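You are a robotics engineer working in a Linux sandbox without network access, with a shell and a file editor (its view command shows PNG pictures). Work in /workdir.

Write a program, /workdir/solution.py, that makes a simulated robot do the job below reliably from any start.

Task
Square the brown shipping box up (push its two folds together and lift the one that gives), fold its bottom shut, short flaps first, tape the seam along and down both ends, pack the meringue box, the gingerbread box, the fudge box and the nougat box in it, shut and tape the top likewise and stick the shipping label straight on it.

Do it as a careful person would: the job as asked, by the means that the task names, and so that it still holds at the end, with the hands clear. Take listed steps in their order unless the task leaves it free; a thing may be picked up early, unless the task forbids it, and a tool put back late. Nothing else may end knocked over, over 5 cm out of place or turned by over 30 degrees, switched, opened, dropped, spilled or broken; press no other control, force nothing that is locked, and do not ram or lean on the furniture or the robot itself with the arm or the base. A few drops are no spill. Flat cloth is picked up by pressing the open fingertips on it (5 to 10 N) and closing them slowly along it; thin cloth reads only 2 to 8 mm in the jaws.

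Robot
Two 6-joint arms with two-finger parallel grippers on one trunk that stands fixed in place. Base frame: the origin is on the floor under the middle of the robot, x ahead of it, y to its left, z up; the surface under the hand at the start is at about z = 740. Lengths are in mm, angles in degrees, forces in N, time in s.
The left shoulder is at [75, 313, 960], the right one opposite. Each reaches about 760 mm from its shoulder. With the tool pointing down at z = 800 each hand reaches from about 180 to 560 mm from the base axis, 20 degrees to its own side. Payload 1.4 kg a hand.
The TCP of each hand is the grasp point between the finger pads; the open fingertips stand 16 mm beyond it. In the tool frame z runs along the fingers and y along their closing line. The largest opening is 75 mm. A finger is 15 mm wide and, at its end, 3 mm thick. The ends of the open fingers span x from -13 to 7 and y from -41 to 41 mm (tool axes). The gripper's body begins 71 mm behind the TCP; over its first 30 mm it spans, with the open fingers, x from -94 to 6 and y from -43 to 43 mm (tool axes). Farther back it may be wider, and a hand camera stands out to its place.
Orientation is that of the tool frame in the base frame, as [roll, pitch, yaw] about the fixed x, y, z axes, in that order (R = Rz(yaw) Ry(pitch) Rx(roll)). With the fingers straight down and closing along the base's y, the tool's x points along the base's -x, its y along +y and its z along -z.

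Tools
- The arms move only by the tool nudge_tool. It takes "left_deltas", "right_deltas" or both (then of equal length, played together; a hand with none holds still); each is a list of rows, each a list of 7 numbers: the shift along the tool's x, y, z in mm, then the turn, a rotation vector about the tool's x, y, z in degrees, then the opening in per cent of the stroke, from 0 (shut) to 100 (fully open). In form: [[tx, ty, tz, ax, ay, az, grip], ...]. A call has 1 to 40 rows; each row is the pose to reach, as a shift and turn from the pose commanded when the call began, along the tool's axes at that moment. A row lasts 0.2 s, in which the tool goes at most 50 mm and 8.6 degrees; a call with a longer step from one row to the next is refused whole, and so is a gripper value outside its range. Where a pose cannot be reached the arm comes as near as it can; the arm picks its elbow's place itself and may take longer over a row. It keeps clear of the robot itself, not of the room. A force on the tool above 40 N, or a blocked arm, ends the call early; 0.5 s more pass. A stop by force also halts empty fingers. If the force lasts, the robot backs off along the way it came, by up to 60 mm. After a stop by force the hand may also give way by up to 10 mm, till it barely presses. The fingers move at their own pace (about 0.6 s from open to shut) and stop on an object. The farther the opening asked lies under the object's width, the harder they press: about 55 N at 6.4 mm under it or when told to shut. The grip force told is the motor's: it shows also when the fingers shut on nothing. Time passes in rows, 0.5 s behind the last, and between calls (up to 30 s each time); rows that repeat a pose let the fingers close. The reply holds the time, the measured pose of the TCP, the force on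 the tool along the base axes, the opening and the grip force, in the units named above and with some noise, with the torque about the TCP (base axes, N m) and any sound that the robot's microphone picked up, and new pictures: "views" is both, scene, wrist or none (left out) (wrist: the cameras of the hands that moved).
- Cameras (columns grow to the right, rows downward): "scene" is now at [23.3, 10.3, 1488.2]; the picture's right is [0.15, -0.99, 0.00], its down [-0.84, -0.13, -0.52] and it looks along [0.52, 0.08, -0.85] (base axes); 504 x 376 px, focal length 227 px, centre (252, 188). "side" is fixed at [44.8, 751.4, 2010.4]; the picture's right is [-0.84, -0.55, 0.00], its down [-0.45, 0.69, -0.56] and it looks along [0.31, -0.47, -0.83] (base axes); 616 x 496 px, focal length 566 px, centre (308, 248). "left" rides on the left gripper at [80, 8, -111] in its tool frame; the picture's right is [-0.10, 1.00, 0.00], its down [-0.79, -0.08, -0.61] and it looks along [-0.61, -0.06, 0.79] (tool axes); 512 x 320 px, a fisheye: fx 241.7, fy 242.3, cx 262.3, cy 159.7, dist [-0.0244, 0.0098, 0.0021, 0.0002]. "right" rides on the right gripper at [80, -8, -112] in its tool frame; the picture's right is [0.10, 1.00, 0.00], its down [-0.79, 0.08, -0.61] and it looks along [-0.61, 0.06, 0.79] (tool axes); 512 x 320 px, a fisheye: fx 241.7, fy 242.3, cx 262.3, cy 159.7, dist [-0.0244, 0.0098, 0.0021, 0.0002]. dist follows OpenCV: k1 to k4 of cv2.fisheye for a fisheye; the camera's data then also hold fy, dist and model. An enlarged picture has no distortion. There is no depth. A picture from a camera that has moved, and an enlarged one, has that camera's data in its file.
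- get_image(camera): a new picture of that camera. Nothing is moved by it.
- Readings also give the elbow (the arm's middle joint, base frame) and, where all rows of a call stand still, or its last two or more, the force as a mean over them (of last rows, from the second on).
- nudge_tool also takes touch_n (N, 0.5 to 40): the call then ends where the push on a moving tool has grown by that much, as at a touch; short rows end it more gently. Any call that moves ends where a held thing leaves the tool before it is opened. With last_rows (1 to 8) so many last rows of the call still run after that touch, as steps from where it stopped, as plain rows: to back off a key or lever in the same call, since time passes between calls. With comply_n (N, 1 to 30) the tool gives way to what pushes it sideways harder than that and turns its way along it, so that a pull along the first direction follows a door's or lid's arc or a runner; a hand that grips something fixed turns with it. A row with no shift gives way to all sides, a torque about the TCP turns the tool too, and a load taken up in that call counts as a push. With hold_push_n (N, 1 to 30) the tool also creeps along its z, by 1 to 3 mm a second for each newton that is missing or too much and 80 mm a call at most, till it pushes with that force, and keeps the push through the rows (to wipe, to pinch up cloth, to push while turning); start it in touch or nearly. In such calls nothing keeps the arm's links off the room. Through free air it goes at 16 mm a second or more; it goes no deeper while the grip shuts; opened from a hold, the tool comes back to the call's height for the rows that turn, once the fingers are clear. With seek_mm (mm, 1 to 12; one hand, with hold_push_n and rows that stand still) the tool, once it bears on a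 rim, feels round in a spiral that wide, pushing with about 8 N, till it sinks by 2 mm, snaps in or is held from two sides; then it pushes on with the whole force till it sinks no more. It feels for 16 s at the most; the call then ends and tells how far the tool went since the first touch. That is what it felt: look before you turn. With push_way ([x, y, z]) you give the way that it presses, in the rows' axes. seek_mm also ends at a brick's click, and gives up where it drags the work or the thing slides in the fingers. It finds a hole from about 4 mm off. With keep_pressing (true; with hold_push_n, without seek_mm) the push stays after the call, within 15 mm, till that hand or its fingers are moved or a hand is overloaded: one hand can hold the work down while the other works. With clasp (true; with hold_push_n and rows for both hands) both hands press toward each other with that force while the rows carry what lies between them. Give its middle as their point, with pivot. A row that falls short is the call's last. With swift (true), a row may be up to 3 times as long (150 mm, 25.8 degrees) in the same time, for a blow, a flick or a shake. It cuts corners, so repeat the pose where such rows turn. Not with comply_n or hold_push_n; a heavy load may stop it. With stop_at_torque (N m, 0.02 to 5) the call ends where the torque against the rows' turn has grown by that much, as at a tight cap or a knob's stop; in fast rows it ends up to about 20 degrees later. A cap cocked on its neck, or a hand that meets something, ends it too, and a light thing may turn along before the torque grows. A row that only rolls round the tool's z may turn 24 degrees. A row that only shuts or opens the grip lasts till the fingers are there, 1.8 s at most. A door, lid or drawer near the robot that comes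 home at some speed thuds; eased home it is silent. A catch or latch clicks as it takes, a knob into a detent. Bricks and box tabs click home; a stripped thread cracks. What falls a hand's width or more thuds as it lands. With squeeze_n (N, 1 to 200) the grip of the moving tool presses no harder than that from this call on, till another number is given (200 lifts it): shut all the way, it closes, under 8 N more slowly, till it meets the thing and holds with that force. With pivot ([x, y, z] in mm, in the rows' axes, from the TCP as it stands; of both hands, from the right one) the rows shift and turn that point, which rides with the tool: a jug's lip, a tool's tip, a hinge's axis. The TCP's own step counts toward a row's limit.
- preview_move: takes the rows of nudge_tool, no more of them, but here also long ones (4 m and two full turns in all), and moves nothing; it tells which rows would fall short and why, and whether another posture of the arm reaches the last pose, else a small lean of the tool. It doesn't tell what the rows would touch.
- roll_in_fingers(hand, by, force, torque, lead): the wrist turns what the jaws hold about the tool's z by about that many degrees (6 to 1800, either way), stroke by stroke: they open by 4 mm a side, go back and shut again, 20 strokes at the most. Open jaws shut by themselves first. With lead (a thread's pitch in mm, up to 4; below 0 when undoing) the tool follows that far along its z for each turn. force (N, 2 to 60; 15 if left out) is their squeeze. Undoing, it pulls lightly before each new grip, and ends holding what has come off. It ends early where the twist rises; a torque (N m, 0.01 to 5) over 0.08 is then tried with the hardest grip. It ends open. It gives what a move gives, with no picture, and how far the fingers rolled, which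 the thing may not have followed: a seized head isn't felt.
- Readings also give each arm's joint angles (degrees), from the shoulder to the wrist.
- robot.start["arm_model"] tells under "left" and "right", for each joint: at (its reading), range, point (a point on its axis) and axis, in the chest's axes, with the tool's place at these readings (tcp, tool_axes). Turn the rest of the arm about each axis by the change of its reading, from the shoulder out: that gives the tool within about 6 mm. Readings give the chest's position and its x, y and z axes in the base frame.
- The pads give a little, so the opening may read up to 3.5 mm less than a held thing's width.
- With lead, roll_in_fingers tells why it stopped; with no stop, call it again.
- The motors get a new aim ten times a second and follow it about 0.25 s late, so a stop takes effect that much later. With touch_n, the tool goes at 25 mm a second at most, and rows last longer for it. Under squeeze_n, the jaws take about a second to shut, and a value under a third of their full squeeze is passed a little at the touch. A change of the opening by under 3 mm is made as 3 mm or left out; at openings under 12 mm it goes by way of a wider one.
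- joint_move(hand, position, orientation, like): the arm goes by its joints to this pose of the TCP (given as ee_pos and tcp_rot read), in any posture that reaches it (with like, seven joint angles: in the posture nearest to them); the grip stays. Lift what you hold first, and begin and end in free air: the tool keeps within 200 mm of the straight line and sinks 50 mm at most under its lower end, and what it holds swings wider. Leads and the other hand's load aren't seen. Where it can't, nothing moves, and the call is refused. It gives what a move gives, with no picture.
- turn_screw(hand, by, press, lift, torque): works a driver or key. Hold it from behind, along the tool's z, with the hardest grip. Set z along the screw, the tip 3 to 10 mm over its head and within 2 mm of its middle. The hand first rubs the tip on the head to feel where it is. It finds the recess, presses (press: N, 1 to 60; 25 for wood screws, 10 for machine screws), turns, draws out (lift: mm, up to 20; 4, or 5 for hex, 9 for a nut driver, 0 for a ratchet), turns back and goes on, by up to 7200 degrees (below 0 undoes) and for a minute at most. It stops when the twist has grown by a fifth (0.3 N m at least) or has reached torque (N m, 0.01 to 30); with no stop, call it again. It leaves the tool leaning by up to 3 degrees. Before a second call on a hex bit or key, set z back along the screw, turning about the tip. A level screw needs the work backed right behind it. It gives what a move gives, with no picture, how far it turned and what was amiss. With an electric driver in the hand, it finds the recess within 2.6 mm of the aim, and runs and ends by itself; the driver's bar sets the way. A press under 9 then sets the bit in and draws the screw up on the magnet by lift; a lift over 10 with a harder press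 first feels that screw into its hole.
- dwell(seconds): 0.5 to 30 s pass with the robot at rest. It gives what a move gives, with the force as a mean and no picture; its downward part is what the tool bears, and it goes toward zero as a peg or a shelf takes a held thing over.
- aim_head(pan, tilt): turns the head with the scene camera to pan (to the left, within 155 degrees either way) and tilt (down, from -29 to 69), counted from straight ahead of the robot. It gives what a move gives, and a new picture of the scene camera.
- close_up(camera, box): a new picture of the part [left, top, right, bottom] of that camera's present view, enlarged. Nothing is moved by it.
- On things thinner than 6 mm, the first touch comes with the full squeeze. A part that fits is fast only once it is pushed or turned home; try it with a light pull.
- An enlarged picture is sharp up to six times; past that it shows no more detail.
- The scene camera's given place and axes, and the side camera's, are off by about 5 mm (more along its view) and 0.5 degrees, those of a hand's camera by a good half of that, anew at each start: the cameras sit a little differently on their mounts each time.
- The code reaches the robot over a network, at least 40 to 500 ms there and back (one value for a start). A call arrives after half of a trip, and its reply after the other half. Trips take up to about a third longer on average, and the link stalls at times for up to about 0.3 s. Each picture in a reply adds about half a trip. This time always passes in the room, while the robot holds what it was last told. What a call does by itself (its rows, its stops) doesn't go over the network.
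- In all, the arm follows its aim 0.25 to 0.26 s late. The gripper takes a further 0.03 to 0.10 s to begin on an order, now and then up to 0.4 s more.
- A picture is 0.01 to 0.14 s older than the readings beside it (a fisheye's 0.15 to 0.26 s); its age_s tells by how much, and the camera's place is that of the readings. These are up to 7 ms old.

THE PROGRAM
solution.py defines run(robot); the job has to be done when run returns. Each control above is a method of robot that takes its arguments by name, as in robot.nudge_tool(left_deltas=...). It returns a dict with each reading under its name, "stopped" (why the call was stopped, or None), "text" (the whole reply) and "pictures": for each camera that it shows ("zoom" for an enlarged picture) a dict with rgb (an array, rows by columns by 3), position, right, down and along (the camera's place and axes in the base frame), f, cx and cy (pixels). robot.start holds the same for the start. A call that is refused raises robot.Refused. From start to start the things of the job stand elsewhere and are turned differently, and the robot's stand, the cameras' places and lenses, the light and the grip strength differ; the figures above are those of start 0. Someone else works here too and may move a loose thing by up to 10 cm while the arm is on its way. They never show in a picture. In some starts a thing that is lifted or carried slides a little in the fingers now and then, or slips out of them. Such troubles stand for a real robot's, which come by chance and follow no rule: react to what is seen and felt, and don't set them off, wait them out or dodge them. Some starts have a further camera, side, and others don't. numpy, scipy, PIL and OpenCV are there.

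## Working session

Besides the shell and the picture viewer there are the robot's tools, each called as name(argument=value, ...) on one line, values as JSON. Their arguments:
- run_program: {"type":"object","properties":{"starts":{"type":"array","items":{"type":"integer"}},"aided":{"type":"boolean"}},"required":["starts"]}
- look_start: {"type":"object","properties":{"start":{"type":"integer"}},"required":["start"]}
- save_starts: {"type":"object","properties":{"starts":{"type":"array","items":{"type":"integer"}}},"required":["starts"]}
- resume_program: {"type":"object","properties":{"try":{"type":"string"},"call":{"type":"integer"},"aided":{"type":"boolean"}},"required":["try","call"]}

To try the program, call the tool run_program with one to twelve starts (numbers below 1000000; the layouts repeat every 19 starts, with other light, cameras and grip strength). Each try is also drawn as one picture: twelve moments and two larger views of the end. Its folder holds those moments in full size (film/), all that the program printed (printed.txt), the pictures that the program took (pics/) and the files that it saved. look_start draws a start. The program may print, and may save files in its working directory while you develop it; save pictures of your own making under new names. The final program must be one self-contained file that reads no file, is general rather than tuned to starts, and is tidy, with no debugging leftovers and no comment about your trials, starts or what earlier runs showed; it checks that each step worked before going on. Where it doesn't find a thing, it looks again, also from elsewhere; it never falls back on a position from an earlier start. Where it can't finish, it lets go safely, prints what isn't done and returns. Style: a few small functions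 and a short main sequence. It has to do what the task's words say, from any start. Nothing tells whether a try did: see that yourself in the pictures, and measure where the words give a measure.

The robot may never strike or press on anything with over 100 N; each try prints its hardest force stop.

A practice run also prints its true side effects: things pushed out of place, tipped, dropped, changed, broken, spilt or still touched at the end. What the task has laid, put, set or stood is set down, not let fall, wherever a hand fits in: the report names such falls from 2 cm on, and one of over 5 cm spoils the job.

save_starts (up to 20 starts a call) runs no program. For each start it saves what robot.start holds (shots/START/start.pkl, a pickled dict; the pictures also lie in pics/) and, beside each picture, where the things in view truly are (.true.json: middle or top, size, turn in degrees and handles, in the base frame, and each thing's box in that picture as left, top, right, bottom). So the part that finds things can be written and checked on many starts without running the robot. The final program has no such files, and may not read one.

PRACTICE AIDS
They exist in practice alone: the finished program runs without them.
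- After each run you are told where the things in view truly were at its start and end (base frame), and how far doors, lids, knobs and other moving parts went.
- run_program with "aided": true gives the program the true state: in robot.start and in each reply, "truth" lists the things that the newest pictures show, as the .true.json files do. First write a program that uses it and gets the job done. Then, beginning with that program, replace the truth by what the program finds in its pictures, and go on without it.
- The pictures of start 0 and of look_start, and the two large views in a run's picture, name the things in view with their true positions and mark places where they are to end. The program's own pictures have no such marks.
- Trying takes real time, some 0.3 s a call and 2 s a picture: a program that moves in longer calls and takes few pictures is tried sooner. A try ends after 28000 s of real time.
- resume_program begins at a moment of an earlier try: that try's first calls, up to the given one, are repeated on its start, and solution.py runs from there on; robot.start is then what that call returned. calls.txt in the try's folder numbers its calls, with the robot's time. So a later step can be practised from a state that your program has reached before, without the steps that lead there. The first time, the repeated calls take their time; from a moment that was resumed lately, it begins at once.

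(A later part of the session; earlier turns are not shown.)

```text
truly, at the end (base frame, mm): brown shipping box middle [407.0, -94.0, 792.0], turned 153.0 degrees; meringue box middle [497.0, -7.0, 768.0], turned -30.0 degrees; brown shipping box inside top [444.0, -21.0, 748.0], turned 153.0 degrees; gingerbread box middle [468.0, -70.0, 764.0], turned 153.0 degrees; fudge box middle [370.0, -24.0, 762.0], turned 154.0 degrees; nougat box middle [402.0, 45.0, 761.0], turned -26.0 degrees; shipping label middle [461.0, 19.0, 845.0], turned -116.0 degrees; short toadstool stem middle [398.0, -670.0, 777.0], turned -90.0 degrees; red tape gun middle [439.0, -308.0, 769.0], turned 18.0 degrees; chocolate fir middle [498.0, -670.0, 795.0], turned -90.0 degrees; tall toadstool stem middle [448.0, -720.0, 788.0], turned -90.0 degrees; label feeder middle [507.0, 285.0, 777.0], turned -61.0 degrees; short toadstool stem middle [398.0, -770.0, 777.0], turned -90.0 degrees; chocolate fir middle [498.0, -720.0, 795.0], turned -90.0 degrees; cake pillar middle [548.0, -670.0, 801.0], turned -90.0 degrees; drying block middle [473.0, -745.0, 754.0], turned -90.0 degrees
truly, parts that move: brown shipping box right bottom flap turns from 90 (shut) to 0 (open) degrees: -0 at the start, -0 to 129.5 on the way, 89.7 at the end; brown shipping box left wall turns from 90 (shut) to 0 (open) degrees: 2 at the start, 2 to 135 on the way, 87.7 at the end; brown shipping box left top flap turns from 90 (shut) to 0 (open) degrees: 0 at the start, -1.5 to 127.1 on the way, 90 at the end; brown shipping box front top flap turns from 90 (shut) to 0 (open) degrees: 0 at the start, -1.6 to 90.3 on the way, 89.9 at the end; brown shipping box left bottom flap turns from 90 (shut) to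 0 (open) degrees: 0 at the start, 0 to 133.8 on the way, 89.7 at the end; brown shipping box front bottom flap turns from 90 (shut) to 0 (open) degrees: 0 at the start, -3.5 to 90.3 on the way, 90 at the end; brown shipping box back wall turns from 90 (shut) to 0 (open) degrees: 178 at the start, 45 to 178 on the way, 92.3 at the end; brown shipping box back top flap turns from 90 (shut) to 0 (open) degrees: 0 at the start, -10.4 to 90.3 on the way, 90.3 at the end
Trouble at 1576 s: a short flap jams.
Trouble at 2205 s: the roller has left its track.
The box is packed, taped and labelled.

start 587: the program ran to its end; ended at 2366 s after 1182 calls; force stops 0; side effects: none; picture: runs/118_start587/film.png
truly, at the start (base frame, mm): brown shipping box middle [447.0, 18.0, 742.0], turned -74.0 degrees; meringue box middle [383.0, 218.0, 761.0], turned 115.0 degrees; brown shipping box inside top [404.0, 6.0, 823.0], turned -74.0 degrees; gingerbread box middle [445.0, 365.0, 757.0], turned -175.0 degrees; fudge box middle [447.0, -463.0, 755.0], turned -12.0 degrees; nougat box middle [394.0, -558.0, 754.0], turned -71.0 degrees; shipping label middle [609.0, 227.0, 815.0], turned -103.0 degrees; brown shipping box back bottom flap middle [403.0, -160.0, 751.0], turned to 0.0 degrees (shut 90.0, open 0.0); brown shipping box front bottom flap middle [359.0, -7.0, 742.0], turned to 0.0 degrees (shut 90.0, open 0.0); brown shipping box left bottom flap middle [355.0, 23.0, 748.0], turned to 0.0 degrees (shut 90.0, open 0.0); brown shipping box back wall middle [491.0, -135.0, 751.0], turned to 178.0 degrees (shut 90.0, open 0.0); brown shipping box left wall middle [439.0, 47.0, 748.0], turned to 2.0 degrees (shut 90.0, open 0.0); brown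 shipping box back top flap middle [579.0, -110.0, 751.0], turned to 0.0 degrees (shut 90.0, open 0.0); brown shipping box front top flap middle [535.0, 44.0, 742.0], turned to 0.0 degrees (shut 90.0, open 0.0); brown shipping box left top flap middle [523.0, 71.0, 748.0], turned to 0.0 degrees (shut 90.0, open 0.0); red tape gun middle [578.0, -306.0, 769.0], turned -8.0 degrees
truly, at the end (base frame, mm): brown shipping box middle [407.0, -87.0, 792.0], turned 156.0 degrees; meringue box middle [496.0, 4.0, 768.0], turned 155.0 degrees; brown shipping box inside top [440.0, -12.0, 748.0], turned 156.0 degrees; gingerbread box middle [468.0, -62.0, 764.0], turned 158.0 degrees; fudge box middle [371.0, -21.0, 762.0], turned 157.0 degrees; nougat box middle [406.0, 48.0, 761.0], turned 157.0 degrees; shipping label middle [455.0, 25.0, 845.0], turned -113.0 degrees; short toadstool stem middle [448.0, -720.0, 777.0], turned -90.0 degrees; chocolate fir middle [548.0, -720.0, 795.0], turned -90.0 degrees; tall toadstool stem middle [498.0, -770.0, 788.0], turned -90.0 degrees
truly, parts that move: brown shipping box back bottom flap turns from 90 (shut) to 0 (open) degrees: 0 at the start, -2.1 to 90.3 on the way, 90 at the end; brown shipping box front bottom flap turns from 90 (shut) to 0 (open) degrees: 0 at the start, -0.7 to 90.3 on the way, 90 at the end; brown shipping box left bottom flap turns from 90 (shut) to 0 (open) degrees: 0 at the start, -0.2 to 133.5 on the way, 89.7 at the end; brown shipping box back wall turns from 90 (shut) to 0 (open) degrees: 178 at the start, 45 to 178 on the way, 91.1 at the end; brown shipping box left wall turns from 90 (shut) to 0 (open) degrees: 2 at the start, 2 to 135 on the way, 88.9 at the end; brown shipping box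 back top flap turns from 90 (shut) to 0 (open) degrees: 0 at the start, -0.2 to 90.3 on the way, 90.3 at the end; brown shipping box front top flap turns from 90 (shut) to 0 (open) degrees: 0 at the start, -1 to 90.3 on the way, 89.9 at the end; brown shipping box left top flap turns from 90 (shut) to 0 (open) degrees: 0 at the start, -0.4 to 127.2 on the way, 90 at the end
Trouble at 2156 s: an arm can't get there.
The box is packed, taped and labelled.
```

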